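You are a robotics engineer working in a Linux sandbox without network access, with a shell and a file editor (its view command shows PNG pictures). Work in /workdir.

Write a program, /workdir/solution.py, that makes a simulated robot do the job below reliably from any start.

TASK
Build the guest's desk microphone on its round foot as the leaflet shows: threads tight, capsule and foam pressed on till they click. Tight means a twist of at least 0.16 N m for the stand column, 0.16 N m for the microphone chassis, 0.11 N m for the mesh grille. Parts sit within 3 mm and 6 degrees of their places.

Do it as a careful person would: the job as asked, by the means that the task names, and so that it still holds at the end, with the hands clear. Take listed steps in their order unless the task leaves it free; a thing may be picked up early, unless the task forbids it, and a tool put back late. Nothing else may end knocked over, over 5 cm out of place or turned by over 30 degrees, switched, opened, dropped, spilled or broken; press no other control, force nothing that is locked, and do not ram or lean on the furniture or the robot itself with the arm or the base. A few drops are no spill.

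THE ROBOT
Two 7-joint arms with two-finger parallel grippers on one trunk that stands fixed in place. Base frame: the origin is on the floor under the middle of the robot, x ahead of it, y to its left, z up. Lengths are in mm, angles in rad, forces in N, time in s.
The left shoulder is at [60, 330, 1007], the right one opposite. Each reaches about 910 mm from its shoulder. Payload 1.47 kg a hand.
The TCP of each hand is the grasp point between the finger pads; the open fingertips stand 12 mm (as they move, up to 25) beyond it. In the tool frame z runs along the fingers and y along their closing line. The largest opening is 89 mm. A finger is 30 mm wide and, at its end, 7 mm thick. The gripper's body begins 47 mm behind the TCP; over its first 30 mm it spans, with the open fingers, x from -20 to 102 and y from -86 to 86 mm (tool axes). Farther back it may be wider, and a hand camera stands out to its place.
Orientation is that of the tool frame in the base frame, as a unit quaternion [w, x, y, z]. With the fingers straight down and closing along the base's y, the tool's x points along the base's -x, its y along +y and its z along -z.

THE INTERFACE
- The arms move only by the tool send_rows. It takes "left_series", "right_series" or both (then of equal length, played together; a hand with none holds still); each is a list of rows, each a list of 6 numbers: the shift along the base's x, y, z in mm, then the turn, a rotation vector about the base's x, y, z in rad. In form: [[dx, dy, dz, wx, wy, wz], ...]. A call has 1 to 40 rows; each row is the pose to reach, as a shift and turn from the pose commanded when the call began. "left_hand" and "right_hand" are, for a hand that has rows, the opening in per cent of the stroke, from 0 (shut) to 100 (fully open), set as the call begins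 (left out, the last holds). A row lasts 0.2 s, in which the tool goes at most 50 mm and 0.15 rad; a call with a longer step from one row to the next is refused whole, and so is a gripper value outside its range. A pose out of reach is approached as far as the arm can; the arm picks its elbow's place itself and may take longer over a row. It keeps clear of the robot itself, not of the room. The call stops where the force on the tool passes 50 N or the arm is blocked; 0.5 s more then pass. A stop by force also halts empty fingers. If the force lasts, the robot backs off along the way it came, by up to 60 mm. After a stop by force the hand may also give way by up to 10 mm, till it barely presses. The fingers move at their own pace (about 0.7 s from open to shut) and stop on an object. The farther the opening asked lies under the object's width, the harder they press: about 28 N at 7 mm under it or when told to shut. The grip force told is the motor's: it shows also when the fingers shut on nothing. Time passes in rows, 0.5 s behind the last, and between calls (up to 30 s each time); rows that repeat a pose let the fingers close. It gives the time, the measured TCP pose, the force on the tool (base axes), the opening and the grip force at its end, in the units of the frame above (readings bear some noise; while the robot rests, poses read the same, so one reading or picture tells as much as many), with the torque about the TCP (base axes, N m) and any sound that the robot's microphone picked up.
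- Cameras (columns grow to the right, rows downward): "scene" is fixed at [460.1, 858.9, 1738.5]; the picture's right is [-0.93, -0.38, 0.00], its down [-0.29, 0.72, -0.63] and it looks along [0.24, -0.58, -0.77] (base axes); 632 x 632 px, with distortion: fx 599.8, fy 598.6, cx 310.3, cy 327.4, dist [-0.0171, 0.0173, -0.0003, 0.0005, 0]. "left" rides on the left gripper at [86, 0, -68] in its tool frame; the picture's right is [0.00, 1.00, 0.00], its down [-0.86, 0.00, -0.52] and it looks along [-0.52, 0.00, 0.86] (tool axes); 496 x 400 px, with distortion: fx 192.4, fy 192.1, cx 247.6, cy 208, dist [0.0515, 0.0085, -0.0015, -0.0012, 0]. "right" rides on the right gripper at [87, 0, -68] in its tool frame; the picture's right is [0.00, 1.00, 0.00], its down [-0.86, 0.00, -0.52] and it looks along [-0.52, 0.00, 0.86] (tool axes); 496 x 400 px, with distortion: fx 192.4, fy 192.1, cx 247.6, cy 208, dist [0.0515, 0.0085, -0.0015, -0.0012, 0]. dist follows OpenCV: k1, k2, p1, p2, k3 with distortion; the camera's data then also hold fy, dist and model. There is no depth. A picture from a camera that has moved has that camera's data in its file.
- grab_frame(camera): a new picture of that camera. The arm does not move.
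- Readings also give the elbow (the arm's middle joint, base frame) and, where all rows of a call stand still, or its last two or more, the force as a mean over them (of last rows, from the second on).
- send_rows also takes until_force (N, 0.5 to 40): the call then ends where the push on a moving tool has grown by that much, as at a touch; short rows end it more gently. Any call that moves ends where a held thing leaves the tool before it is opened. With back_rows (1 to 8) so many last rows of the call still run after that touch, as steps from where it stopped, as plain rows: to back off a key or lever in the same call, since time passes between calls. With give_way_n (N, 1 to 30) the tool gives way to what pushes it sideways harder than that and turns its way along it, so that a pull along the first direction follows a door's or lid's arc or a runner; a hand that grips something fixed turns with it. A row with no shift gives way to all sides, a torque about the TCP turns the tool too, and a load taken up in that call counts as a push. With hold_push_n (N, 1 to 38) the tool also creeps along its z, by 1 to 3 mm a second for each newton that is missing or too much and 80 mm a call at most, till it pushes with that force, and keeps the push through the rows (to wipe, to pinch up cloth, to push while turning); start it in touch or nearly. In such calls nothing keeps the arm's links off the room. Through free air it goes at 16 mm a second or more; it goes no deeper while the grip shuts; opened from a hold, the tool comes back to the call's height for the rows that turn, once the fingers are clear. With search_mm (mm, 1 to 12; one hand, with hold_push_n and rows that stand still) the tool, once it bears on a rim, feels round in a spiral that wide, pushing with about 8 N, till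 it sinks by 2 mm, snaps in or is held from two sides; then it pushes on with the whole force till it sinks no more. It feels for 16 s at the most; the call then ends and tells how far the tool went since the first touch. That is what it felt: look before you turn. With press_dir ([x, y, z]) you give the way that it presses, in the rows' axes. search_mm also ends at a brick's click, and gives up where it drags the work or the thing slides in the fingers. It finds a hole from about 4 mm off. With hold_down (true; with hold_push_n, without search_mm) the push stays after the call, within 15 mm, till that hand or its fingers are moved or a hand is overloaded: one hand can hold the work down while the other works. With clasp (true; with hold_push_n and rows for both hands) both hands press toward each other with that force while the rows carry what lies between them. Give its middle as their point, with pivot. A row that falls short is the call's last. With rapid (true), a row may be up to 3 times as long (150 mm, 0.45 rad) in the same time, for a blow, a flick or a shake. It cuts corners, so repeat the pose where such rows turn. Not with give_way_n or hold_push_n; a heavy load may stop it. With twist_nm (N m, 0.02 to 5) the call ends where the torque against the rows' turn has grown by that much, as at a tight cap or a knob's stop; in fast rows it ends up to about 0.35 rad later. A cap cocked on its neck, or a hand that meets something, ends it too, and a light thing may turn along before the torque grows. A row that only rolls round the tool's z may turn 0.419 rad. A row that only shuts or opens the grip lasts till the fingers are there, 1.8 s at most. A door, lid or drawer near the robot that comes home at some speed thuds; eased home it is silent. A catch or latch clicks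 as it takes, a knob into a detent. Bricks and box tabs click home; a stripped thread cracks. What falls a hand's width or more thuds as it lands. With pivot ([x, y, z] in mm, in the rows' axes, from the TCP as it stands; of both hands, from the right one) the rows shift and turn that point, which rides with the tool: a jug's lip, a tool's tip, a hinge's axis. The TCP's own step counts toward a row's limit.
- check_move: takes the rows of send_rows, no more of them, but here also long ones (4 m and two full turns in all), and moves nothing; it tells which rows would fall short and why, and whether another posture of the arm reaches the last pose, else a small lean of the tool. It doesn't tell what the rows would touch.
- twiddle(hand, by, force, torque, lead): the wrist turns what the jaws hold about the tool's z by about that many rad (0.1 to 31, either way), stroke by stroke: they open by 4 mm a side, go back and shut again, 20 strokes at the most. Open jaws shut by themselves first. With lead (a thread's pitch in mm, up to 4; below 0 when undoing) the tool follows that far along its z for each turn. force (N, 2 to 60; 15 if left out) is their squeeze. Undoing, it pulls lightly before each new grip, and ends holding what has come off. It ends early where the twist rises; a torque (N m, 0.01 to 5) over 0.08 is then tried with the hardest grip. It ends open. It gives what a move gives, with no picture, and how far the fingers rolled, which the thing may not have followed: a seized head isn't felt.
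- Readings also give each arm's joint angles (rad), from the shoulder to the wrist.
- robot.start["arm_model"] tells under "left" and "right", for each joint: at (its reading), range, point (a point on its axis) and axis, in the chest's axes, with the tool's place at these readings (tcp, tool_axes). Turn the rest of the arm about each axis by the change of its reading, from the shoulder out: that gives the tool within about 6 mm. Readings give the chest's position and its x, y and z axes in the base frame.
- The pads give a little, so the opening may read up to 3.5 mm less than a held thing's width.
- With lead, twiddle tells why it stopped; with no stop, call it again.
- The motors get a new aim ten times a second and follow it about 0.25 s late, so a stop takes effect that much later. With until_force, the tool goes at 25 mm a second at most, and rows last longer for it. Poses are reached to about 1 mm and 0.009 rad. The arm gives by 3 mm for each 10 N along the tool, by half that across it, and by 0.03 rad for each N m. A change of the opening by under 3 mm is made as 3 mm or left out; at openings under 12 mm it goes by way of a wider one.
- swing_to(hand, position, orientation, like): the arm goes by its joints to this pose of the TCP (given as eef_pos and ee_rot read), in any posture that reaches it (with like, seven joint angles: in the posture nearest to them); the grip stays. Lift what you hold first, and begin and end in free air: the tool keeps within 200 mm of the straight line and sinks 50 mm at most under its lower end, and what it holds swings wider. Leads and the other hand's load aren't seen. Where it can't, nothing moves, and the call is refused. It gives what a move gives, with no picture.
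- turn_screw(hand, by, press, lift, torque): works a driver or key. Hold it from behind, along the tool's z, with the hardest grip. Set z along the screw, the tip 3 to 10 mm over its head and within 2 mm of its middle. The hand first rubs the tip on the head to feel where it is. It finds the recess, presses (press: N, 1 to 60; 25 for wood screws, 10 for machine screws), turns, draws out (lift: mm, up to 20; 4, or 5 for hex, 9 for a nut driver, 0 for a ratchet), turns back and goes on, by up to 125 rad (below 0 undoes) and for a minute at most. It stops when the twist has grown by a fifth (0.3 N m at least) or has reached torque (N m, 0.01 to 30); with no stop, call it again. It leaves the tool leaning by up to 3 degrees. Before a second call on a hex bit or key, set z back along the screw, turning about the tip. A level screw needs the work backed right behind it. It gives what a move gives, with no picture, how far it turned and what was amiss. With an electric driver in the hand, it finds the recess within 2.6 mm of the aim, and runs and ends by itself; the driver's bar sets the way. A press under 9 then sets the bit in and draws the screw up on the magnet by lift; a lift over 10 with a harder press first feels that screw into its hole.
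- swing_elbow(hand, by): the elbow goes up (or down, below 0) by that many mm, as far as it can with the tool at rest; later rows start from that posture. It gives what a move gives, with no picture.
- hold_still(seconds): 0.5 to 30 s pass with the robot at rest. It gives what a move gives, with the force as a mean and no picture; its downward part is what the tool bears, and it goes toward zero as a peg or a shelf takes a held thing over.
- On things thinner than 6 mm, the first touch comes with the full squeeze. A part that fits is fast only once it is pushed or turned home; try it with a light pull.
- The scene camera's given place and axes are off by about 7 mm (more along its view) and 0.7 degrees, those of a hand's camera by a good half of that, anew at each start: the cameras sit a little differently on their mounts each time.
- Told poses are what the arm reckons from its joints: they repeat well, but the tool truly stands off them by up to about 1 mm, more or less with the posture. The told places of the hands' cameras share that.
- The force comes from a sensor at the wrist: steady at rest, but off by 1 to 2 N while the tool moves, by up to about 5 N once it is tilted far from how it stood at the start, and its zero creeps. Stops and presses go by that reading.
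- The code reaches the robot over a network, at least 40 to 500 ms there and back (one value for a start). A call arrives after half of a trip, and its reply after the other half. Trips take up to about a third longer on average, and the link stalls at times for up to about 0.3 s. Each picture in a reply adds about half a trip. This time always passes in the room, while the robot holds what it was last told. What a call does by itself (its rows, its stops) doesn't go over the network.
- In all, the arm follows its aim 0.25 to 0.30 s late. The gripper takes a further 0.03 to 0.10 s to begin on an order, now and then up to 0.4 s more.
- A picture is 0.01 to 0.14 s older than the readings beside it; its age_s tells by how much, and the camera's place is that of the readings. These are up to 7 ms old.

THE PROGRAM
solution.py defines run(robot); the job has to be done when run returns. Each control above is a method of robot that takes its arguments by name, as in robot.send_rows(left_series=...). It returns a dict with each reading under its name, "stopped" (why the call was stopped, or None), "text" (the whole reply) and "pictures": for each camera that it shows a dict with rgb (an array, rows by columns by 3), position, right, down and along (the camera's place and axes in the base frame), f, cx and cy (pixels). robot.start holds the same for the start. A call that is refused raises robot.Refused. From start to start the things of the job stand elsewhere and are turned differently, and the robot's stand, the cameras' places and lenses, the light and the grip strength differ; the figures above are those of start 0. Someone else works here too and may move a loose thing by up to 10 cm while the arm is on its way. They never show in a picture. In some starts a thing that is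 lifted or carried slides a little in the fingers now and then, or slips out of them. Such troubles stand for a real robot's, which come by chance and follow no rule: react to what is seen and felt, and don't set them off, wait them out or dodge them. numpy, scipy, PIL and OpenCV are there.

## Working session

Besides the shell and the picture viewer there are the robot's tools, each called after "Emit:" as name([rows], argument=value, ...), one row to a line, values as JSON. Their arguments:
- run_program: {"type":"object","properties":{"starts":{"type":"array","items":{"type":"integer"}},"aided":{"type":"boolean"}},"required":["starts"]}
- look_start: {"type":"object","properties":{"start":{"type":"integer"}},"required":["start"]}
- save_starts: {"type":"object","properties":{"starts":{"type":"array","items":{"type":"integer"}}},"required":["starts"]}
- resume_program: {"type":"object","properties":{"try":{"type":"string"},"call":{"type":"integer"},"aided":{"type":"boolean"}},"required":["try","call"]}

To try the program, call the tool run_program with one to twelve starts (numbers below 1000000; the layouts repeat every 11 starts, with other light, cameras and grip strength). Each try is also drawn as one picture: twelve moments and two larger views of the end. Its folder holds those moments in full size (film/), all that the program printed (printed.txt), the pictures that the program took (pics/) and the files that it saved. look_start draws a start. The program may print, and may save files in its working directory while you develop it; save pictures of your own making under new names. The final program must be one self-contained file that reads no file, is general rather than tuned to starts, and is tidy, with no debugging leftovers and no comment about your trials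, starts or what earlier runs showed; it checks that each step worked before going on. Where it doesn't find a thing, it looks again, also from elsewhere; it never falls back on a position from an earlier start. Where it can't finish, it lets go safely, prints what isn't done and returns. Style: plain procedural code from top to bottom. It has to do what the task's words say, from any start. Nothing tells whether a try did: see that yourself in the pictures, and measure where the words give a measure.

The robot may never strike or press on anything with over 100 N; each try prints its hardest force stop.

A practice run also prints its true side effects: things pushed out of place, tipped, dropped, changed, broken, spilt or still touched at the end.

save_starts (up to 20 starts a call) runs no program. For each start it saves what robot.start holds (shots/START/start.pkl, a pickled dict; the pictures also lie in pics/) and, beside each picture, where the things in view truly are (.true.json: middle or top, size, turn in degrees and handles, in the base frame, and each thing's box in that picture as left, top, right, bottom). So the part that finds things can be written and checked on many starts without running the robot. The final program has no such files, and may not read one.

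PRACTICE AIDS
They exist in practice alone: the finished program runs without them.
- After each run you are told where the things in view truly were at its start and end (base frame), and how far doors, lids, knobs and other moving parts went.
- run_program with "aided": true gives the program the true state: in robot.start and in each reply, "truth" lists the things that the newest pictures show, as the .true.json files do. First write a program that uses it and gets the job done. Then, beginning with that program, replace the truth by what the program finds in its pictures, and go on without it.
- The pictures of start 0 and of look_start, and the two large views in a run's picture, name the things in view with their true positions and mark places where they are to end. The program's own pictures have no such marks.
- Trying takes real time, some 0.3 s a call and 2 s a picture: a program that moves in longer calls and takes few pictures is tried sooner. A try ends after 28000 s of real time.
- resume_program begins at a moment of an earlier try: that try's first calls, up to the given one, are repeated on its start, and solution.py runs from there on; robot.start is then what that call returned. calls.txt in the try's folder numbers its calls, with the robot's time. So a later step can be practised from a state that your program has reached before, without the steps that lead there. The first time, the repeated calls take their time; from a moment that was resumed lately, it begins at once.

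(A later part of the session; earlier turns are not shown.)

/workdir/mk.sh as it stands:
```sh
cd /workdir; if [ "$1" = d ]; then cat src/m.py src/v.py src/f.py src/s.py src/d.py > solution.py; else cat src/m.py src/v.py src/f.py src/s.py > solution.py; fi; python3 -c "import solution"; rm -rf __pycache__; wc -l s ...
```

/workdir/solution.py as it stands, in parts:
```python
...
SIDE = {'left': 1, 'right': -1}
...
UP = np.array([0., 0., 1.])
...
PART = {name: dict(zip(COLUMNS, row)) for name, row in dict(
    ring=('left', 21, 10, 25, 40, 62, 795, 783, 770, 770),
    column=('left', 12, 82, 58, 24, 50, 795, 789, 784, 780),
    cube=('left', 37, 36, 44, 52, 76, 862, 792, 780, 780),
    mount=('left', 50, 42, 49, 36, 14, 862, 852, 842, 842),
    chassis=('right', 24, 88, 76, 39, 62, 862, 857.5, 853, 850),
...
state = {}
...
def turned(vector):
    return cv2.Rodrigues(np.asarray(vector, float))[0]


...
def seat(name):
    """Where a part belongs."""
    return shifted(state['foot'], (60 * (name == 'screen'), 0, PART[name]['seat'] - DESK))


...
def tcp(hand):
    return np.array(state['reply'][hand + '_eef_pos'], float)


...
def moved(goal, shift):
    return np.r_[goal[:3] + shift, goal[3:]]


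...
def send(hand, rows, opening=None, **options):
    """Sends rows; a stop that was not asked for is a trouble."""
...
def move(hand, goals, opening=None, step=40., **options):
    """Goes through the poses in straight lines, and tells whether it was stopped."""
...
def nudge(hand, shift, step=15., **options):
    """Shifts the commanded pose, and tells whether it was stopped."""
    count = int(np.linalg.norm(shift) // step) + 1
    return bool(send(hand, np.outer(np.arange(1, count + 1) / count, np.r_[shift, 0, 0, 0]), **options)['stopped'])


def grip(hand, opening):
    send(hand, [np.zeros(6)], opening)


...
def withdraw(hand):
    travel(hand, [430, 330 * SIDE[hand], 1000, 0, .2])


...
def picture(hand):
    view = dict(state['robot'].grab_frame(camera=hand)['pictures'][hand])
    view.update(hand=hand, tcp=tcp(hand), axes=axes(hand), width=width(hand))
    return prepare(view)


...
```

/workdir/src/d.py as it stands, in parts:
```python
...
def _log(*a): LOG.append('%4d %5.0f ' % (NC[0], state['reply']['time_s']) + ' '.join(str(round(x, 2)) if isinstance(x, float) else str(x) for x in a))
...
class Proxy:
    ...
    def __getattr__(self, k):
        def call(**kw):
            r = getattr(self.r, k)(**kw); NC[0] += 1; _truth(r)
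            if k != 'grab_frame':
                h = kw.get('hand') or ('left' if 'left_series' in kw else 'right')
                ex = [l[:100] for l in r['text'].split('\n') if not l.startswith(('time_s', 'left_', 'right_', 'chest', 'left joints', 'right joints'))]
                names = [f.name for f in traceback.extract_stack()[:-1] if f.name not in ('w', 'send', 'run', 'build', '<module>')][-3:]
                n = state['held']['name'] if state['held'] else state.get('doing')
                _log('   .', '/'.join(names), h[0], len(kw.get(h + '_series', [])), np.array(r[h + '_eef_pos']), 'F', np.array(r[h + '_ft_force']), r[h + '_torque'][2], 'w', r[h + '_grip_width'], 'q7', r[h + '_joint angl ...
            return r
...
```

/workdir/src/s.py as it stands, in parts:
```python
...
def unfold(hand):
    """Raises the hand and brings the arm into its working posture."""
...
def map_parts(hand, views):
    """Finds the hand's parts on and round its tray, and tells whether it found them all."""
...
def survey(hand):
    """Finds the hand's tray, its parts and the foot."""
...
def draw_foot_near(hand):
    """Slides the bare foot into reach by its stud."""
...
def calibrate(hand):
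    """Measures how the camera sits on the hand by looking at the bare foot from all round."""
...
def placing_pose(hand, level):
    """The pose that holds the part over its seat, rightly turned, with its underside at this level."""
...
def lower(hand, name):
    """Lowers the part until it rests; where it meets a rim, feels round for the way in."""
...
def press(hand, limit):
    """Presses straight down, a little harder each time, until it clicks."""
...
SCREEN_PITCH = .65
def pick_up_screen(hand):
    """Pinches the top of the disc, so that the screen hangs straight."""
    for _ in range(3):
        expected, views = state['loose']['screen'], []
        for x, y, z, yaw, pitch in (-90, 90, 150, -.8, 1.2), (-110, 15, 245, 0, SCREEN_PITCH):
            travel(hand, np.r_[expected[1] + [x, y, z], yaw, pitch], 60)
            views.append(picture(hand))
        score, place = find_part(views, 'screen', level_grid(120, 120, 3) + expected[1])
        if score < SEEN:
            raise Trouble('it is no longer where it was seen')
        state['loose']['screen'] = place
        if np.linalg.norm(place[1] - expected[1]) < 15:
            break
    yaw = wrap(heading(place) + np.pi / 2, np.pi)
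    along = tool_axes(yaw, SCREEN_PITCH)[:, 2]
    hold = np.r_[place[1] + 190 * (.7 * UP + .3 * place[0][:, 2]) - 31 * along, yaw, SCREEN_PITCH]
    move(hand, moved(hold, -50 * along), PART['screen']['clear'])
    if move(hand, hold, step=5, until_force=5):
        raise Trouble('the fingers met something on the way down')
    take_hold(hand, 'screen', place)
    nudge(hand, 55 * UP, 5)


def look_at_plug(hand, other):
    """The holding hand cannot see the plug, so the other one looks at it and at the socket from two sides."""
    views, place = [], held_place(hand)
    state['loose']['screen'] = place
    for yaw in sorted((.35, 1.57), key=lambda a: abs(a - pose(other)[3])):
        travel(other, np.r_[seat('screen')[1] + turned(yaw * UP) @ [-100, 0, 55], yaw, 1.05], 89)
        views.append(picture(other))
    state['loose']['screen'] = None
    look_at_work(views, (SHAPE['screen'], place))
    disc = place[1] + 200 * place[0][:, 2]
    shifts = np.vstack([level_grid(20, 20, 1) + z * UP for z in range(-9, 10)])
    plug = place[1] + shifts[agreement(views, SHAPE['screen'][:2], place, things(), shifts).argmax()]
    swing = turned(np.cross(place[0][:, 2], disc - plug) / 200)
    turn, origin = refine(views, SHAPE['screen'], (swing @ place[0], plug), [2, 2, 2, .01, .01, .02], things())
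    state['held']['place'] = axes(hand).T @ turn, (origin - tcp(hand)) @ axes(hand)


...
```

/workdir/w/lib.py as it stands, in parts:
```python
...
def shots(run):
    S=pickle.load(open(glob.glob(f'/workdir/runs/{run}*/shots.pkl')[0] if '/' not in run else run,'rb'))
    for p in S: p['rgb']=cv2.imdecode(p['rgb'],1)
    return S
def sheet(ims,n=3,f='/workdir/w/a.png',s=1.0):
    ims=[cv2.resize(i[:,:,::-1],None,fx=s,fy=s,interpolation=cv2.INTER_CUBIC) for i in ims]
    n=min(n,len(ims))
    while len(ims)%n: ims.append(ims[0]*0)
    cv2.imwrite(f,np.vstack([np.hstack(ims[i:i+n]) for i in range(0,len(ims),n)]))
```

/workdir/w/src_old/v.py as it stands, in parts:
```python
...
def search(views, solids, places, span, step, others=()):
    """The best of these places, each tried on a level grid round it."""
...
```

```bash
cd /workdir; for r in 24 33; do grep -v '    \. ' runs/017_start$r/log.txt | grep -E 'BAD|=====|TROUBLE|lowered|seated|held|plug|end' | cut -c1-150; done; awk '$1>=655 && $1<=666' runs/017_start24/log.txt | cut -c1-200; grep -o 'out of reach.*' runs/017_start24/log.txt | head -3; sed -n '668p' runs/017_start24/calls.txt
```

```text
  42    72 ===== ring
  56   110 held 20 [-2.3 -0.  25.4] [ 0.6  1.8 -1.7  0. ]
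  60   114 held 21 [-3.   0.  26.1] [ 0.4  2.3 -1.8  0. ]
  67   119 held 22 [-3. -0. 26.] [ 0.1  1.9 -2.5  0. ]
  90   143 lowered [ 0.   1.2 -1.8] <ring 0 -1 z770 y-35 t1> False
  93   146 seated 23 [-0.6 -0.  55. ] <ring 0 -1 z770 y-35 t0> False
  93   146 ===== column
 103   162 held 26 [ 0.2  0.  57.7] [-0.1 -0.9  0.8  0. ]
 111   171 lowered [ 0.1 -0.1  5.3] <column 0 0 z784 y-81 t0> False
 253   316 seated 27 [-0.4 -0.  37.7] <column 0 0 z780 y-101 t0> False
 253   316 ===== cube
 267   340 held 30 [-1.2  0.  44.2] [-0.8 -0.  -0.3  0. ]
 271   350 lowered [ 0.4 -0.3 -0.4] <cube 1 -1 z780 y-91 t0> False
 274   353 seated 31 [-1.6 -0.1 58.4] <cube 1 -1 z780 y-91 t0> False
 274   353 ===== mount
 276   357 find mount [32] 0.09 [ 37.6 131.8  -4.  -11.7] BAD
 288   379 held 34 [ 0.8 -0.  48. ] [ 0.7 -0.  -0.1  0.8]
 295   388 lowered [ 0.3 -0.3 -1.1] <mount 0 0 z842 y-88 t0> False
 298   391 seated 35 [-1.1  2.9 43.3] <mount -1 0 z842 y-88 t0> False
 299   395 ===== chassis
 309   412 held 38 [-1.8 -0.  78. ] [-0.9 -1.3 -1.  -4.2]
 318   421 held 39 [-1.4  0.  77.8] [-0.7 -0.6 -1.3 -3.3]
 326   428 held 40 [-1.1  0.  77.3] [-0.8 -0.3 -1.  -2.6]
 334   438 lowered [-0.7 -0.6  2.7] <chassis 0 0 z854 y-69 t0> False
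 412   532 seated 41 [ 0.8 -1.4 39. ] <chassis 0 0 z850 y-91 t0> False
 412   532 ===== board
 414   536 find board [42] 0.33 [ 2.6  2.5 -0.   2.5] BAD
 426   554 held 44 [-2.6 -0.  63.9] [-0.6  2.9 -1.   1.7]
 430   558 held 45 [-2.6  0.  65.1] [-0.1  2.9 -1.9 -0.2]
 437   564 held 46 [-2.6  0.  65.7] [ 0.2  2.8 -2.5  0.6]
 483   612 lowered [-0.1  3.7 32.1] <board 0 -1 z909 y-92 t4> False
 486   613 seated 47 [ 6.   2.8 26.8] <board -1 1 z876 y-92 t0> False
 486   613 ===== sleeve
 500   632 held 50 [ 0.6 -0.  60.5] [-1.2  0.8 -0.1  0. ]
 506   641 held 51 [ 1.3 -0.  61.1] [-0.6  0.5  0.2  0. ]
 514   648 held 52 [ 1.4 -0.  61.4] [-1.   0.5 -0.2  0. ]
 521   656 lowered [ 0.1 -0.3  2.8] <sleeve 1 0 z873 y-29 t1> False
 524   658 seated 53 [ 1.4  0.  49.5] <sleeve -1 1 z870 y-30 t0> False
 524   658 ===== capsule
 538   680 held 56 [ 0.3  0.  40.8] [ 0.8 -0.   1.1  0. ]
 542   686 lowered [0.2 0.1 2.2] <capsule -1 0 z933 y-94 t0> False
 553   698 seated 57 [ 1.2  0.  62.2] <capsule 0 0 z932 y-94 t0> True
 553   698 ===== grille
 567   720 held 60 [-1.  -0.  37.9] [ 0.8 -0.7  0.5  0. ]
 571   726 lowered [-0.1  0.1  2.7] <grille 0 0 z937 y-94 t0> False
 637   807 seated 61 [-0.1 -0.  42.9] <grille 0 0 z934 y-113 t0> False
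 637   807 ===== foam
 647   827 held 64 [-1.6 -0.  41.1] [ 1.  -1.1  1.   0. ]
 655   838 lowered [ 1.5 -0.7  0.2] <foam 0 0 z940 y-93 t0> True
 658   840 seated 65 [ 1.2 -0.  51.1] <foam 0 0 z940 y-93 t0> True
 659   846 ===== screen
 672   871 plug [-136.4   20.   177.2] [ 49.7 128.1  29.2] [5.5 5.8] [ -7.3  -9.  -10.9   0.5]
 677   875 plug [-157.7   40.   172.2] [23.4 93.7 19.7] [10.3 11.1] [-17.  -18.7 -22.4   0.8]
 682   882 plug [-166.5   24.9  173.4] [ 7.5 60.  23.2] [4.5 5.7] [-16.6 -11.6 -30.7  -1.3]
 797   994 TROUBLE screen it does not go into its place <screen 18 -24 z839 y-94 t27>
 798   995 end <foot 601 -16 z742 y-78 t19> <ring 0 -2 z786 y-26 t19> <column -3 -15 z799 y-91 t19> <cube -1 -9 z792 y-79 t19> <mount -7 -28 z841 y-81
  21    45 find board [4, 5, 6, 7] 0.08 [-0.2  0.3  0.1  3.6] BAD
  49   109 find board [4, 5, 6, 7] 0.08 [ 0.6 -0.1  0.1  4.6] BAD
  49   109 ===== ring
  63   156 held 21 [-0.5 -0.  24.6] [ 0.2  0.2 -0.3  0. ]
  71   168 lowered [ 0.1 -1.   0.2] <ring 0 -1 z770 y-26 t0> False
  74   171 seated 22 [-0.3 -0.  59.8] <ring 0 -1 z770 y-26 t0> False
  74   171 ===== column
  86   196 held 25 [-0.5  0.  57.7] [ 0.4 -0.6  0.6  0. ]
  94   208 lowered [-0.2 -0.6  5. ] <column 0 0 z784 y-83 t0> False
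 192   347 seated 26 [-0.6 -0.  29.4] <column 0 0 z780 y-100 t0> False
 192   347 ===== cube
 202   369 held 29 [-0.5 -0.  44.3] [0.1 0.3 0.3 0.8]
 207   382 lowered [ 0.6  0.1 -0.2] <cube 1 1 z780 y-91 t0> False
 210   385 seated 30 [-1.5 -0.7 56.5] <cube 1 1 z780 y-91 t0> False
 210   385 ===== mount
 220   411 held 33 [-0.4  0.1 49. ] [-0.   0.6 -1.4  0.9]
 224   420 lowered [ 0.2 -0.1 -1.1] <mount 1 1 z842 y-87 t0> False
 227   424 seated 34 [-0.5  3.3 47.6] <mount 1 1 z842 y-87 t0> False
 228   430 ===== chassis
 242   456 held 37 [-2.1 -0.  76. ] [-0.  -0.  -0.3 -7.1]
 250   467 held 38 [-2.2 -0.1 77.4] [-0.7 -0.9 -1.2 -7. ]
 257   476 held 39 [-2.1 -0.1 76.8] [-0.4 -0.3 -0.7 -3.6]
 271   496 lowered [-1.  -2.   3.2] <chassis 0 0 z854 y-65 t0> False
 371   641 seated 40 [ 0.9 -5.8 35.5] <chassis 0 0 z850 y-96 t0> False
 371   641 ===== board
 373   647 find board [41] 0.36 [1.8 2.9 0.  0.7] BAD
 385   669 held 43 [-0.5 -0.  59.8] [ 0.9  1.7  5.  -2.1]
 393   680 held 44 [-0.5 -0.  57.1] [ 0.   1.9  6.9 -0.9]
 398   688 lowered [-0.1  0.4 37.7] <board -1 -1 z907 y-97 t1> False
 401   691 seated 45 [ 5.3 -4.  25.1] <board 0 1 z876 y-96 t0> False
 401   691 ===== sleeve
 415   717 held 48 [-0.3 -0.  60.9] [-0.3  0.   0.5  0. ]
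 419   728 lowered [-0.2 -0.2  0.6] <sleeve 0 0 z870 y-18 t0> False
 422   731 seated 49 [ 0.4 -0.  45.8] <sleeve 0 0 z870 y-18 t0> False
 422   731 ===== capsule
 436   756 held 52 [-0.1  0.  40.9] [-0.2  0.1  0.7  0. ]
 444   768 lowered [-0.5  0.   2.7] <capsule 0 0 z933 y16 t0> False
 456   785 seated 53 [ 0.7  0.  52.1] <capsule 0 0 z932 y16 t0> True
 456   785 ===== grille
 458   791 find grille [54] 0.35 [-2.5 -1.8  0.   0. ] BAD
 460   793 find grille [54, 55] 0.36 [-2.1 -2.1 -0.2  0. ] BAD
 471   816 held 58 [-0.3  0.  38.8] [-0.6 -0.  -0.5  0. ]
 478   827 lowered [ 0.  -0.5  2. ] <grille 0 0 z937 y17 t0> False
 565   955 seated 59 [-0.6 -0.  37. ] <grille 0 0 z934 y-9 t0> False
 565   955 ===== foam
 579   983 held 62 [-1.2  0.  40.8] [ 0.6 -0.4  0.3  0. ]
 587   997 lowered [ 0.3 -0.9  1.3] <foam 0 1 z941 y-95 t1> False
 596  1010 seated 63 [ 1.5 -0.  44.6] <foam 0 0 z940 y-95 t0> True
 597  1016 ===== screen
 610  1051 plug [-112.1   -2.5  190.4] [ 5.7 -3.6 33.4] [-3.2 -1.1] [-0.   0.2 -4.8  1.2]
 615  1058 plug [-112.4    1.   178.7] [-6.6 -2.6 41.5] [ 1.3 -0.6] [-4.2 -1.6  4.4  2.4]
 620  1064 plug [-112.    -2.4  187. ] [ 5.   3.  25.4] [-1.7 -1.6] [-2.6 -1.  -2.7  1.7]
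 632  1084 lowered [ 3.3  0.5 -2.2] <screen 1 -61 z768 y-95 t3> True
 635  1087 seated 72 [  2.4 -17.1  50.7] <screen -4 -62 z770 y-95 t1> True
 641  1110 end <foot 661 7 z750 y-92 t0> <ring 0 -1 z770 y-31 t0> <column 0 0 z780 y-105 t0> <cube 0 0 z780 y-93 t0> <mount 0 0 z842 y-98 t0> <chassis
 655   836    . fit_part/lower/nudge r 8 [620.   -0.7 981.3] F [ 1.3 -0.6 -0.5] 0.01 w 58.5 q7 -1.52 <foam 0 0 z940 y-93 t0> ['heard: snap', 'stopped in row 7 (right hand): the force on the tool chang
 655   838 lowered [ 1.5 -0.7  0.2] <foam 0 0 z940 y-93 t0> True
 656   838    . fit_part/let_go/grip r 1 [618.6   0.3 982.1] F [-0.4  0.1 -0.3] 0.02 w 82.1 q7 -1.52 <foam 0 0 z940 y-93 t0> 
 657   839    . fit_part/rise_from/nudge r 4 [ 618.9   -0.5 1029.6] F [-0.2  0.1 -0.7] 0.02 w 82.1 q7 -1.58 <foam 0 0 z940 y-93 t0> 
 658   840 work [65] [619.7  -1.  750. ] [-0.3  0.   0.  -0.1]
 658   840 seated 65 [ 1.2 -0.  51.1] <foam 0 0 z940 y-93 t0> True
 659   840    . withdraw/travel/move r 20 [ 429.9 -329.7  999.9] F [ 0.1  0.  -0.5] 0.02 w 82.1 q7 0.52 <foam 0 0 z940 y-93 t0> 
 659   846 ===== screen
 660   846    . pick_up_screen/travel/move l 10 [559.9 252.4 903.7] F [-0.8 -0.4  0.1] 0.11 w 59.6 q7 -0.05 <screen 29 168 z754 y-85 t2> 
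 662   848    . pick_up_screen/travel/move l 8 [538.3 176.4 998.7] F [-0.1 -0.7  0.6] 0.05 w 59.6 q7 2.65 <screen 29 168 z754 y-85 t2> 
 663   851 find screen [66, 67] 0.37 [ 0.5 -0.5 -0.2 -2.4] 
 664   851    . fit_screen/pick_up_screen/move l 2 [ 600.9  162.9 1008.6] F [-0.3 -0.6  0.4] 0.04 w 39.6 q7 2.79 <screen 29 168 z754 y-85 t2> 
 665   857    . fit_screen/pick_up_screen/move l 11 [631.5 163.8 968.3] F [-0.1 -0.3  0. ] 0.01 w 39.6 q7 2.77 <screen 29 168 z754 y-85 t2> 
 666   860    . pick_up_screen/take_hold/grip l 1 [631.5 163.6 968.1] F [-0.1 -0.6  0.2] 0.01 w 9.2 q7 2.77 <screen 29 165 z754 y-87 t0> 
 666   862 hold screen 9.2 [0.  0.6] [-114.6    0.   182. ] [ 0.8  0.4 -0.2 -0.5]
out of reach, approached as far as the arm can: row 7 (row 7: joint 7 at its end (1 is at ']
out of reach, approached as far as the arm can: row 1 (row 1: joint 3, 7 at its end (1 is']
out of reach, approached as far as the arm can: row 4 (row 4: joint 7 at its end (1 is at ']
668 866.6 s send_rows
```

```bash
cd /workdir; cat > w/tq.py <<'E'
import re,sys,glob
for f in sorted(glob.glob(f'/workdir/runs/{sys.argv[1]}*/log.txt')):
    L=open(f).read().split('=====')
    for b in L[1:]:
        n=b.split()[0]
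        if n in('column','chassis','grille'):
            e=re.search(r'lowered.* y(-?\d+) t',b)
            if not e: continue
            e=int(e[1]); o=[]
            for m in re.finditer(r'(roll|twist) [lr] 1 .*\] (-?[\d.]+) w .* y(-?\d+) t',b):
                a=(e-int(m[3])+180)%360-180
                if a>-3 and m[1]=='roll': o.append(f'{a}:{round(float(m[2])*100)}')
            print(f[14:25],n,' '.join(o))
E
python3 w/tq.py 017
```

```text
017_start24 column -2:4 2:8 3:10 5:12 6:17 7:18 9:20 10:22 11:24 12:31 12:30 13:32 13:23 13:24 14:26 14:27 14:24 14:21 14:21 14:20 14:24 14:22 15:28 15:33 15:31 15:36 16:35 16:24 16:29 16:27 17:26 17:21 17:23 17:21 17:21 17:26 17:29 17:29 18:32 18:32 18:31 18:23 18:26 18:26 19:25 19:24 19:21 19:21 19:24 19:22 19:28 19:30 19:33 19:36
017_start24 chassis -1:9 0:6 5:12 6:12 8:12 9:12 10:13 12:17 13:23 14:20 15:22 17:27 18:33 19:33 20:35 22:45
017_start24 grille 1:8 2:11 3:10 4:11 6:14 7:17 9:16 10:16 12:20 13:21 14:21 16:22 17:25 18:24
017_start27 column -2:7 -1:9 1:11 2:10 4:13 5:17 6:19 8:24 8:29 9:27 9:26 10:26 10:24 10:22 10:11 11:26 11:24 11:23 11:29 12:32 12:29 12:34
017_start27 chassis 0:4 4:8 6:10 7:10 8:10 10:11 11:13 12:17 14:18 15:26 17:24 18:26 19:26 20:28 21:35 22:35 24:33 25:42 27:41 28:42 29:50
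017_start27 grille -1:6 1:8 2:9 4:9 5:12 7:13 8:11 9:14 11:18 12:16 14:16 15:19 17:21
017_start33 column -1:9 1:11 2:14 3:13 5:14 6:21 7:22 8:20 9:28 10:26 10:31 11:28 11:29 11:25 12:24 12:23 12:25 12:20 12:23 12:23 13:24 13:25 13:26 14:29 14:30 14:27 15:27 15:28 15:23 15:25 15:24 16:25 16:19 16:19 16:24 16:27 16:27 16:28 17:34 17:34
017_start33 chassis 0:8 4:11 6:11 7:11 9:16 10:13 11:14 13:18 14:18 16:22 17:24 19:27 20:27 21:33 22:35 23:41 25:39 26:42 28:47 29:47 30:56
017_start33 grille -1:11 0:11 2:12 3:14 4:15 6:16 7:16 9:17 10:19 11:19 12:22 14:20 15:23 16:22 17:23 18:24 18:23 19:20 19:23 20:27 21:31 23:29 24:32 25:34
```

```bash
cd /workdir/w; cat > t1.py <<'E'
from dv import *
ims=[]
for r in ('017_start27','017_start33'):
    S=shots(r); P=[p for p in S if p['tag']=='look_at_plug']
    ims+=[p['rgb'] for p in P[:2]]+[S[-1]['rgb']]
ims[2]=cv2.imread('/workdir/runs/014_start7/pics/462_right.png')[:,:,::-1]
sheet(ims,3,s=1.3)
E
python3 t1.py; awk '$1>=604 && $1<=641' ../runs/017_start33/log.txt | grep -v settle | cut -c1-180
```

```text
 604  1034    . pick_up_screen/take_hold/grip l 1 [679.  148.1 968.3] F [-1.   0.4 -1. ] -0.08 w 8.8 q7 1.04 <screen 82 145 z754 y-89 t1> 
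 604  1035 hold screen 8.8 [0.  0.7] [-115.1    0.   182.1] [-0.1  1.2 -0.3  0.4]
 605  1035    . fit_screen/pick_up_screen/nudge l 12 [ 679.5  148.1 1023.8] F [-1.2  0.9 -1.3] -0.09 w 8.8 q7 0.89 <screen 83 146 z809 y-89 t0> 
 606  1039    . _run_code/fit_screen/move l 22 [ 593.   -62.2 1023. ] F [-0.9  0.6 -1.2] -0.05 w 8.8 q7 1.22 <screen -4 -65 z809 y-94 t0> 
 607  1045    . look_at_plug/travel/move r 13 [518.7 -91.1 824.4] F [ 1.2 -0.8  0.2] 0.2 w 88.7 q7 3.06 <screen -3 -65 z808 y-94 t0> 
 609  1049    . look_at_plug/travel/move r 10 [523.4 -93.  826.1] F [ 1.3 -0.8  0.4] 0.2 w 88.7 q7 3.06 <screen -3 -65 z808 y-94 t0> ['right hand out of reach, approached as far as
 610  1051 work [66, 67] [617.4   3.  750. ] [ 1.4  1.  -0.  -0.6]
 610  1051 plug [-112.1   -2.5  190.4] [ 5.7 -3.6 33.4] [-3.2 -1.1] [-0.   0.2 -4.8  1.2]
 611  1051    . _run_code/fit_screen/move l 2 [ 599.9  -58.  1022.6] F [-1.1  0.7 -1.3] -0.05 w 8.8 q7 1.14 <screen -2 -62 z805 y-95 t3> 
 612  1054    . look_at_plug/travel/move r 1 [519.  -91.3 824.9] F [ 1.1 -0.9  0.3] 0.22 w 88.7 q7 3.02 <screen -2 -61 z805 y-95 t3> 
 614  1056    . look_at_plug/travel/move r 10 [523.2 -92.7 826.1] F [ 1.1 -1.1  0.7] 0.22 w 88.7 q7 3.06 <screen -2 -61 z805 y-95 t3> ['right hand out of reach, approached as far a
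 615  1058 work [68, 69] [617.6   3.  750. ] [ 1.6  1.  -0.  -0.5]
 615  1058 plug [-112.4    1.   178.7] [-6.6 -2.6 41.5] [ 1.3 -0.6] [-4.2 -1.6  4.4  2.4]
 616  1058    . _run_code/fit_screen/move l 3 [ 602.2  -54.9 1013. ] F [-1.3  0.7 -1.5] -0.04 w 8.8 q7 1.16 <screen 2 -58 z797 y-95 t2> 
 617  1061    . look_at_plug/travel/move r 1 [520.  -92.1 825.5] F [ 0.9 -0.5  0.2] 0.16 w 88.7 q7 3.04 <screen 2 -58 z797 y-95 t2> 
 619  1062    . look_at_plug/travel/move r 9 [524.7 -93.2 826.2] F [ 1. -1.  0.] 0.22 w 88.7 q7 3.07 <screen 2 -58 z796 y-95 t2> ['right hand out of reach, approached as far as the
 620  1064 work [70, 71] [617.5   3.  750. ] [ 1.5  1.  -0.  -0.6]
 620  1064 plug [-112.    -2.4  187. ] [ 5.   3.  25.4] [-1.7 -1.6] [-2.6 -1.  -2.7  1.7]
 621  1064    . _run_code/fit_screen/move l 2 [ 602.3  -58.5 1019.5] F [-1.2  0.8 -1.5] -0.04 w 8.8 q7 1.11 <screen -1 -62 z802 y-96 t4> 
 622  1068    . fit_screen/lower/move l 2 [ 603.4  -57.3 1013.4] F [-1.3  0.8 -1.3] -0.04 w 8.8 q7 1.13 <screen 1 -61 z796 y-96 t3> 
 627  1074    . fit_screen/lower/nudge l 5 [ 601.5  -58.9 1004.8] F [-1.   0.7 -0.4] -0.05 w 8.8 q7 1.15 <screen -1 -62 z788 y-96 t3> ['stopped in row 5 (left hand): the force on t
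 628  1076    . fit_screen/lower/nudge l 1 [ 602.4  -57.9 1009.9] F [-1.2  0.9 -1.5] -0.06 w 8.8 q7 1.14 <screen 0 -61 z792 y-96 t3> 
 631  1079    . fit_screen/lower/nudge l 4 [602.7 -58.6 994. ] F [ 0.5  1.2 -0.7] -0.04 w 8.8 q7 1.18 <screen 1 -61 z777 y-96 t3> 
 632  1081    . fit_screen/lower/nudge l 8 [602.3 -58.9 985.3] F [-0.3  1.5  0. ] -0.04 w 8.8 q7 1.2 <screen 1 -61 z768 y-95 t3> ['stopped in row 8 (left hand): the force on the to
 632  1084 lowered [ 3.3  0.5 -2.2] <screen 1 -61 z768 y-95 t3> True
 633  1084    . fit_screen/let_go/grip l 1 [601.4 -59.9 985. ] F [-0.9 -0.9 -1.3] -0.12 w 39.4 q7 1.19 <screen -4 -61 z770 y-95 t1> 
 634  1086    . _run_code/fit_screen/nudge l 4 [ 568.4  -55.9 1034.6] F [-1.   1.1 -1. ] -0.07 w 40.1 q7 1.12 <screen -4 -62 z770 y-95 t1> ['heard: pop']
 635  1087 work [72] [617.6   3.1 750. ] [ 1.6  1.1 -0.  -0.5]
 635  1087 seated 72 [  2.4 -17.1  50.7] <screen -4 -62 z770 y-95 t1> True
 636  1087    . withdraw/travel/move l 11 [ 429.6  330.5 1000.5] F [-0.5  1.2 -0.8] -0.04 w 40.1 q7 -0.14 <screen -4 -62 z770 y-95 t1> 
 637  1092    . withdraw/travel/move r 8 [ 430.3 -329.8 1000.2] F [ 1.  -0.6  0.4] 0.05 w 88.7 q7 0.41 <screen -4 -62 z770 y-95 t1> 
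 638  1096    . push_foot_back/travel/move r 24 [476.    2.5 818.6] F [ 1.  -1.1  0.3] 0.09 w 59.8 q7 -2.36 <screen -4 -62 z770 y-95 t1> 
 639  1102    . _run_code/push_foot_back/move r 5 [504.9   4.  779.1] F [ 0.8 -0.8  0.4] 0.07 w 59.8 q7 -2.45 <screen -4 -62 z770 y-95 t1> 
 640  1104    . _run_code/push_foot_back/nudge r 16 [572.6   6.7 781.4] F [-16.9  -2.6  10. ] -0.1 w 61.5 q7 -2.57 <screen -3 -64 z770 y-92 t2> 
 641  1109    . _run_code/push_foot_back/nudge r 3 [546.7   3.1 787.7] F [ 1.1 -0.9  0.1] 0.08 w 59.8 q7 -2.5 <screen -2 -64 z770 y-92 t2> ['stopped in row 3 (right hand): the held
 641  1110 end <foot 661 7 z750 y-92 t0> <ring 0 -1 z770 y-31 t0> <column 0 0 z780 y-105 t0> <cube 0 0 z780 y-93 t0> <mount 0 0 z842 y-98 t0> <chassis 0 0 z850 y-97 t0> <board 0 0 
```

View /workdir/w/a.png

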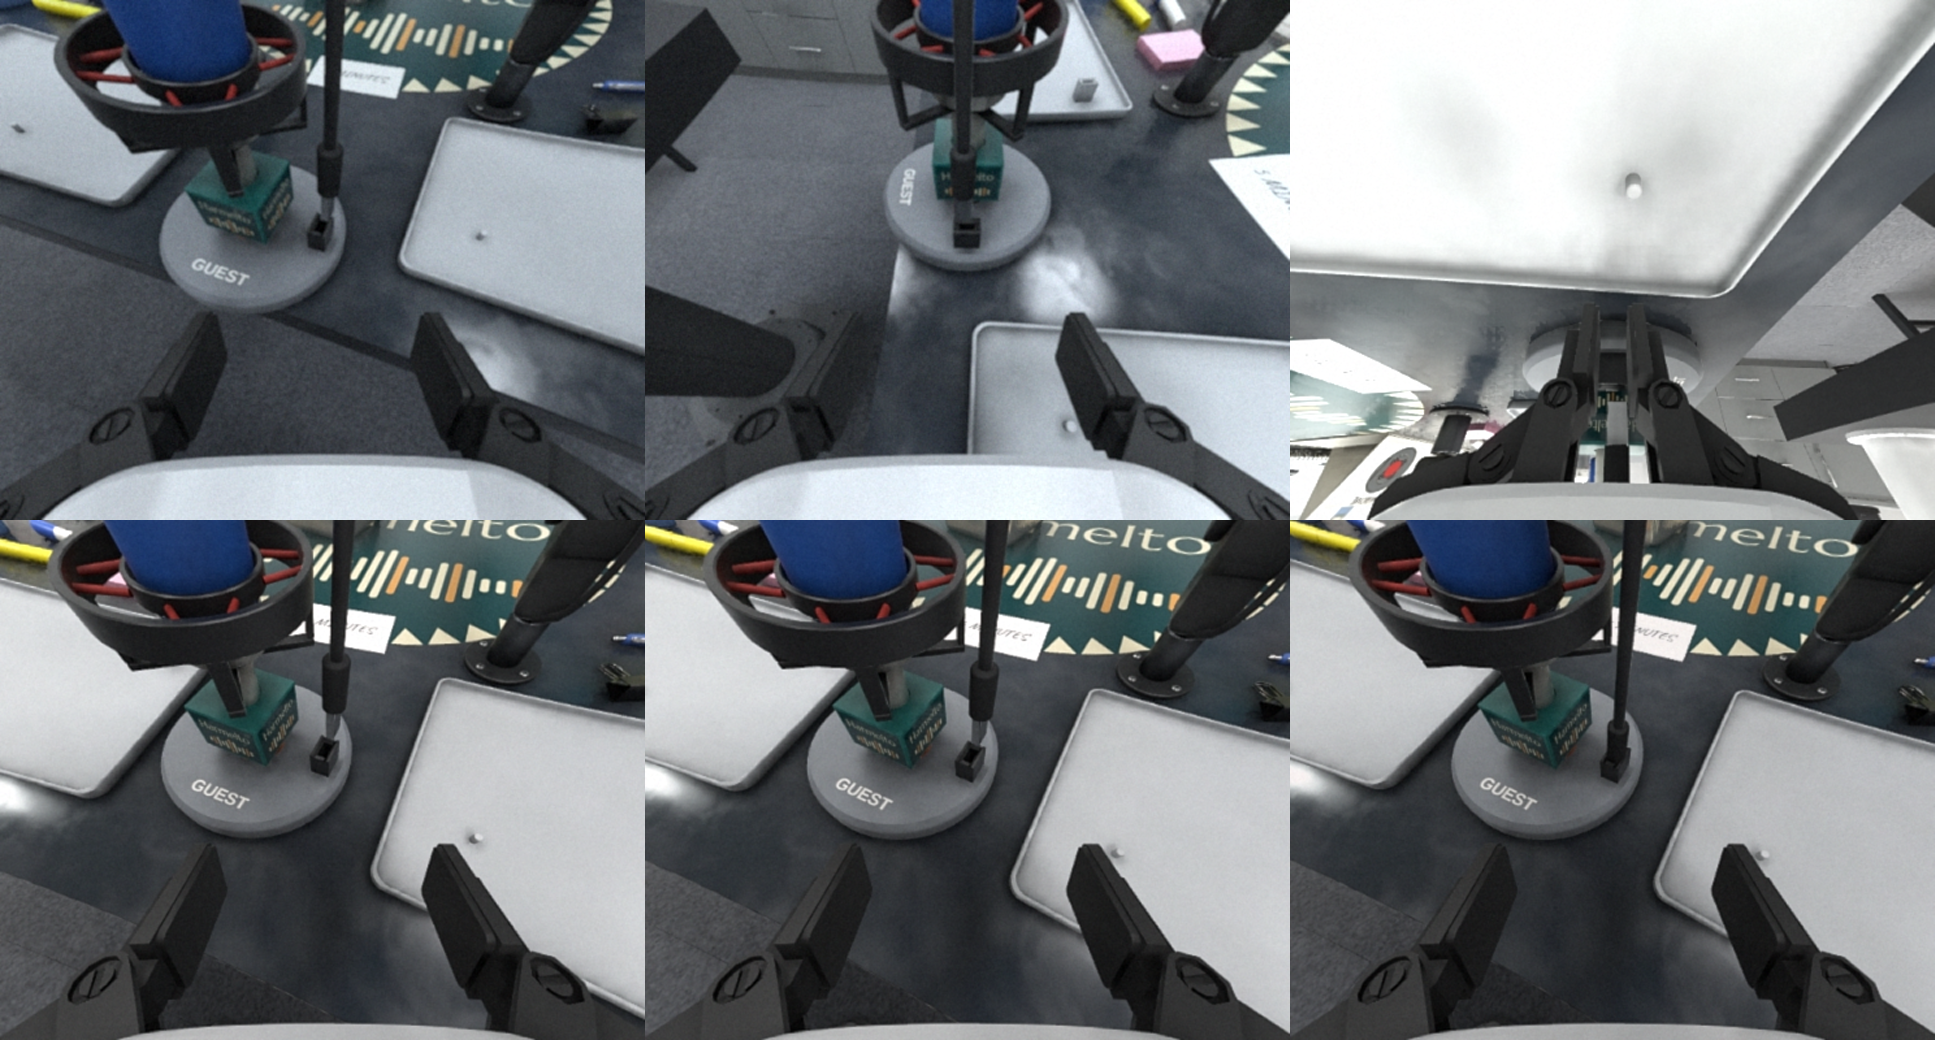

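```bash
cd /workdir; sed -i "s/'q7', r\[h + '_joint angles'\]\[6\]/'q', np.array(r[h + '_joint angles'][4:])/" src/d.py
python3 - <<'E'
s=open('/workdir/src/s.py').read()
s=s.replace("(-90, 90, 150, -.8, 1.2), (-110, 15, 245, 0, SCREEN_PITCH)","(-100, 110, 230, -.6, .7), (-110, 15, 245, 0, SCREEN_PITCH)")
s=s.replace("sorted((.35, 1.57)","sorted((.95, 2.15)").replace("[-100, 0, 55], yaw, 1.05]","[-125, 0, 55], yaw, .7]")
open('/workdir/src/s.py','w').write(s)
E
cat > w/x2.py <<'E'
def build():
    for hand in SIDE: unfold(hand)
    h='right'
    move(h,[600,0,1030,.5,0]); move(h,[600,0,950,.5,0]); p0=tcp(h)
    for ax in (0,1):
        o=[]; c=0
        for d in [.2]*10+[-.2]*14+[.2]*4:
            nudge(h,np.eye(3)[ax]*d); c+=d; o.append('%.1f:%.1f,%.1f'%(c,*(tcp(h)-p0)[:2]))
        _log('steps',*o)
    rng=np.random.default_rng(1); c=np.zeros(3)
    for jump in ([4,4,4],[0,0,8],[-3,3,0]):
        o=[]
        for k in range(8):
            t=np.r_[rng.uniform(-1,1,2),0]; send(h,[np.r_[t-c+jump,0,0,0],np.r_[t-c+jump,0,0,0],np.r_[t-c,0,0,0]]); c=t; o.append('%.1f,%.1f'%tuple((tcp(h)-p0-c)[:2]))
        _log('jump',*o)
    withdraw(h)
    views = {'left': survey('left')}
    withdraw('left')
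    state['trays']['right']=state['trays']['left']
    home = state['foot'][1]
    move(h,[500,home[1]-20,1000,.3,0])
    draw_foot_near('right'); calibrate('right'); withdraw('right'); calibrate('left'); map_parts('left',views['left'])
    hand,other='left','right'; state['doing']='screen'
    pick_up_screen(hand)
    goal, turn = placing_pose(hand, PART['screen']['mouth'] + 17), state['foot'][0]
    move(hand, [moved(goal, turn @ shift) for shift in ((-115, 88, 0), (-20, 88, 0), (12, 60, 0), (6, 0, 0))], step=15)
    for yaw in (.95,2.15):
        move(other, np.r_[seat('screen')[1] + turned(yaw * UP) @ [-125, 0, 105], yaw, .7], 89); picture(other)
    move(hand, placing_pose(hand, PART['screen']['mouth'] + 10), step=5)
    lower(hand,'screen')
    for k,(dy,push) in enumerate([(0,0),(0,24),(2,0),(4,0),(-2,0),(0,6)]):
        if k: grip(hand,0); nudge(hand,[0,dy,0])
        if push: state['clicked']=False; press(hand,push)
        grip(hand,18); send(hand,[np.zeros(6)]*10); picture(other)
        if k: grip(hand,30); nudge(hand,[0,-dy,0])
E
sh mk.sh d; cat w/x2.py >> solution.py
```

```text
1199 solution.py
```

Emit:
run_program(starts=[24,26], aided=true)

```text
start 24: the program ran to its end; ended at 257 s after 190 calls; force stops 0; side effects: none; picture: runs/018_start24/film.png
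truly, at the start (base frame, mm): damper ring middle [534.0, 164.0, 759.0], turned -85.0 degrees; logo cube middle [516.0, 373.0, 772.0], turned -85.0 degrees; shock mount middle [614.0, 341.0, 775.0], turned -85.0 degrees; preamp board middle [524.0, -373.0, 781.0], turned -94.0 degrees; body sleeve middle [530.0, -274.0, 786.0], turned -94.0 degrees; pop screen middle [649.0, 166.0, 868.0], turned -85.0 degrees; stand column middle [525.0, 269.0, 795.0], turned -85.0 degrees; microphone chassis middle [538.0, -174.0, 798.0], turned -94.0 degrees; microphone capsule middle [638.0, -182.0, 769.0], turned -94.0 degrees; mesh grille middle [630.0, -281.0, 779.0], turned -94.0 degrees; foam windscreen middle [622.0, -381.0, 781.0], turned -94.0 degrees; stand parts tray middle [579.0, 278.0, 762.0], turned -85.0 degrees; microphone parts tray middle [580.0, -277.0, 758.0], turned -94.0 degrees; guest boom swivel middle [754.0, 171.0, 847.0], turned to -0.0 degrees (shut 0.0, open 40.0); round stand foot middle [620.0, 0.0, 772.0], turned -90.0 degrees; host boom swivel middle [764.0, -187.0, 847.0], turned to -0.0 degrees (shut 0.0, open 40.0)
truly, at the end (base frame, mm): damper ring middle [534.0, 164.0, 759.0], turned -85.0 degrees; logo cube middle [516.0, 373.0, 772.0], turned -85.0 degrees; shock mount middle [614.0, 341.0, 775.0], turned -85.0 degrees; preamp board middle [524.0, -373.0, 781.0], turned -94.0 degrees; body sleeve middle [530.0, -274.0, 786.0], turned -94.0 degrees; pop screen middle [620.0, -60.0, 884.0], turned -90.0 degrees; stand column middle [525.0, 269.0, 795.0], turned -85.0 degrees; microphone chassis middle [538.0, -174.0, 798.0], turned -94.0 degrees; microphone capsule middle [638.0, -182.0, 769.0], turned -94.0 degrees; mesh grille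 middle [630.0, -281.0, 779.0], turned -94.0 degrees; foam windscreen middle [622.0, -381.0, 781.0], turned -94.0 degrees; host boom swivel middle [764.0, -187.0, 847.0], turned to -0.0 degrees (shut 0.0, open 40.0); binder clip middle [760.0, -290.0, 758.0], turned -70.0 degrees; microphone parts tray middle [580.0, -277.0, 758.0], turned -94.0 degrees; round stand foot middle [620.0, 0.0, 772.0], turned -90.0 degrees; index card middle [780.0, 0.0, 750.0], its own corners [[739.0, 61.0, 750.0], [745.0, -66.0, 750.0], [821.0, -62.0, 750.0], [815.0, 65.0, 750.0]], 100% lying open
truly, parts that move: guest boom swivel turns from 0 (shut) to 40 (open) degrees: -0 at the start, -0 to -0 on the way, -0 at the end; host boom swivel turns from 0 (shut) to 40 (open) degrees: -0 at the start, -0 to -0 on the way, -0 at the end; dial turns from 0 (shut) to 355 (open) degrees: 0 at the start, 0 to 0 on the way, 0 at the end; guest fader slides from 0 (shut) to 60 (open) mm: 60 at the start, 60 to 60 on the way, 60 at the end
The microphone is built.

start 26: the program ran to its end; ended at 337 s after 201 calls; force stops 0; side effects: none; picture: runs/018_start26/film.png
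truly, at the start (base frame, mm): damper ring middle [635.0, 113.0, 759.0], turned -89.0 degrees; logo cube middle [633.0, 323.0, 772.0], turned -89.0 degrees; shock mount middle [728.0, 284.0, 775.0], turned -89.0 degrees; preamp board middle [611.0, -454.0, 781.0], turned -88.0 degrees; body sleeve middle [606.0, -354.0, 786.0], turned -88.0 degrees; pop screen middle [750.0, 107.0, 868.0], turned -89.0 degrees; stand column middle [634.0, 218.0, 795.0], turned -89.0 degrees; microphone chassis middle [603.0, -254.0, 798.0], turned -88.0 degrees; microphone capsule middle [703.0, -251.0, 769.0], turned -88.0 degrees; mesh grille middle [706.0, -351.0, 779.0], turned -88.0 degrees; foam windscreen middle [709.0, -451.0, 781.0], turned -88.0 degrees; microphone parts tray middle [656.0, -352.0, 758.0], turned -88.0 degrees; stand parts tray middle [689.0, 224.0, 762.0], turned -89.0 degrees; host boom swivel middle [864.0, -237.0, 847.0], turned to -0.0 degrees (shut 0.0, open 40.0); round stand foot middle [720.0, -50.0, 772.0], turned -90.0 degrees
truly, at the end (base frame, mm): damper ring middle [635.0, 113.0, 759.0], turned -89.0 degrees; logo cube middle [633.0, 323.0, 772.0], turned -89.0 degrees; shock mount middle [728.0, 284.0, 775.0], turned -89.0 degrees; preamp board middle [611.0, -454.0, 781.0], turned -88.0 degrees; body sleeve middle [606.0, -354.0, 786.0], turned -88.0 degrees; pop screen middle [630.0, -114.0, 884.0], turned -90.0 degrees; stand column middle [634.0, 218.0, 795.0], turned -89.0 degrees; microphone chassis middle [603.0, -254.0, 798.0], turned -88.0 degrees; microphone capsule middle [703.0, -251.0, 769.0], turned -88.0 degrees; mesh grille middle [706.0, -351.0, 779.0], turned -88.0 degrees; foam windscreen middle [709.0, -451.0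, 781.0], turned -88.0 degrees; host boom swivel middle [864.0, -237.0, 847.0], turned to -0.0 degrees (shut 0.0, open 40.0); microphone parts tray middle [656.0, -352.0, 758.0], turned -88.0 degrees; round stand foot middle [629.0, -51.0, 772.0], turned -90.0 degrees; binder clip middle [860.0, -340.0, 758.0], turned -70.0 degrees; index card middle [880.0, -50.0, 750.0], its own corners [[839.0, 11.0, 750.0], [845.0, -116.0, 750.0], [921.0, -112.0, 750.0], [915.0, 15.0, 750.0]], 100% lying open
truly, parts that move: host boom swivel turns from 0 (shut) to 40 (open) degrees: -0 at the start, -0 to -0 on the way, -0 at the end; dial turns from 0 (shut) to 355 (open) degrees: 0 at the start, 0 to 0 on the way, 0 at the end; guest boom swivel turns from 0 (shut) to 40 (open) degrees: -0 at the start, -0 to -0 on the way, -0 at the end
The microphone is built.
```

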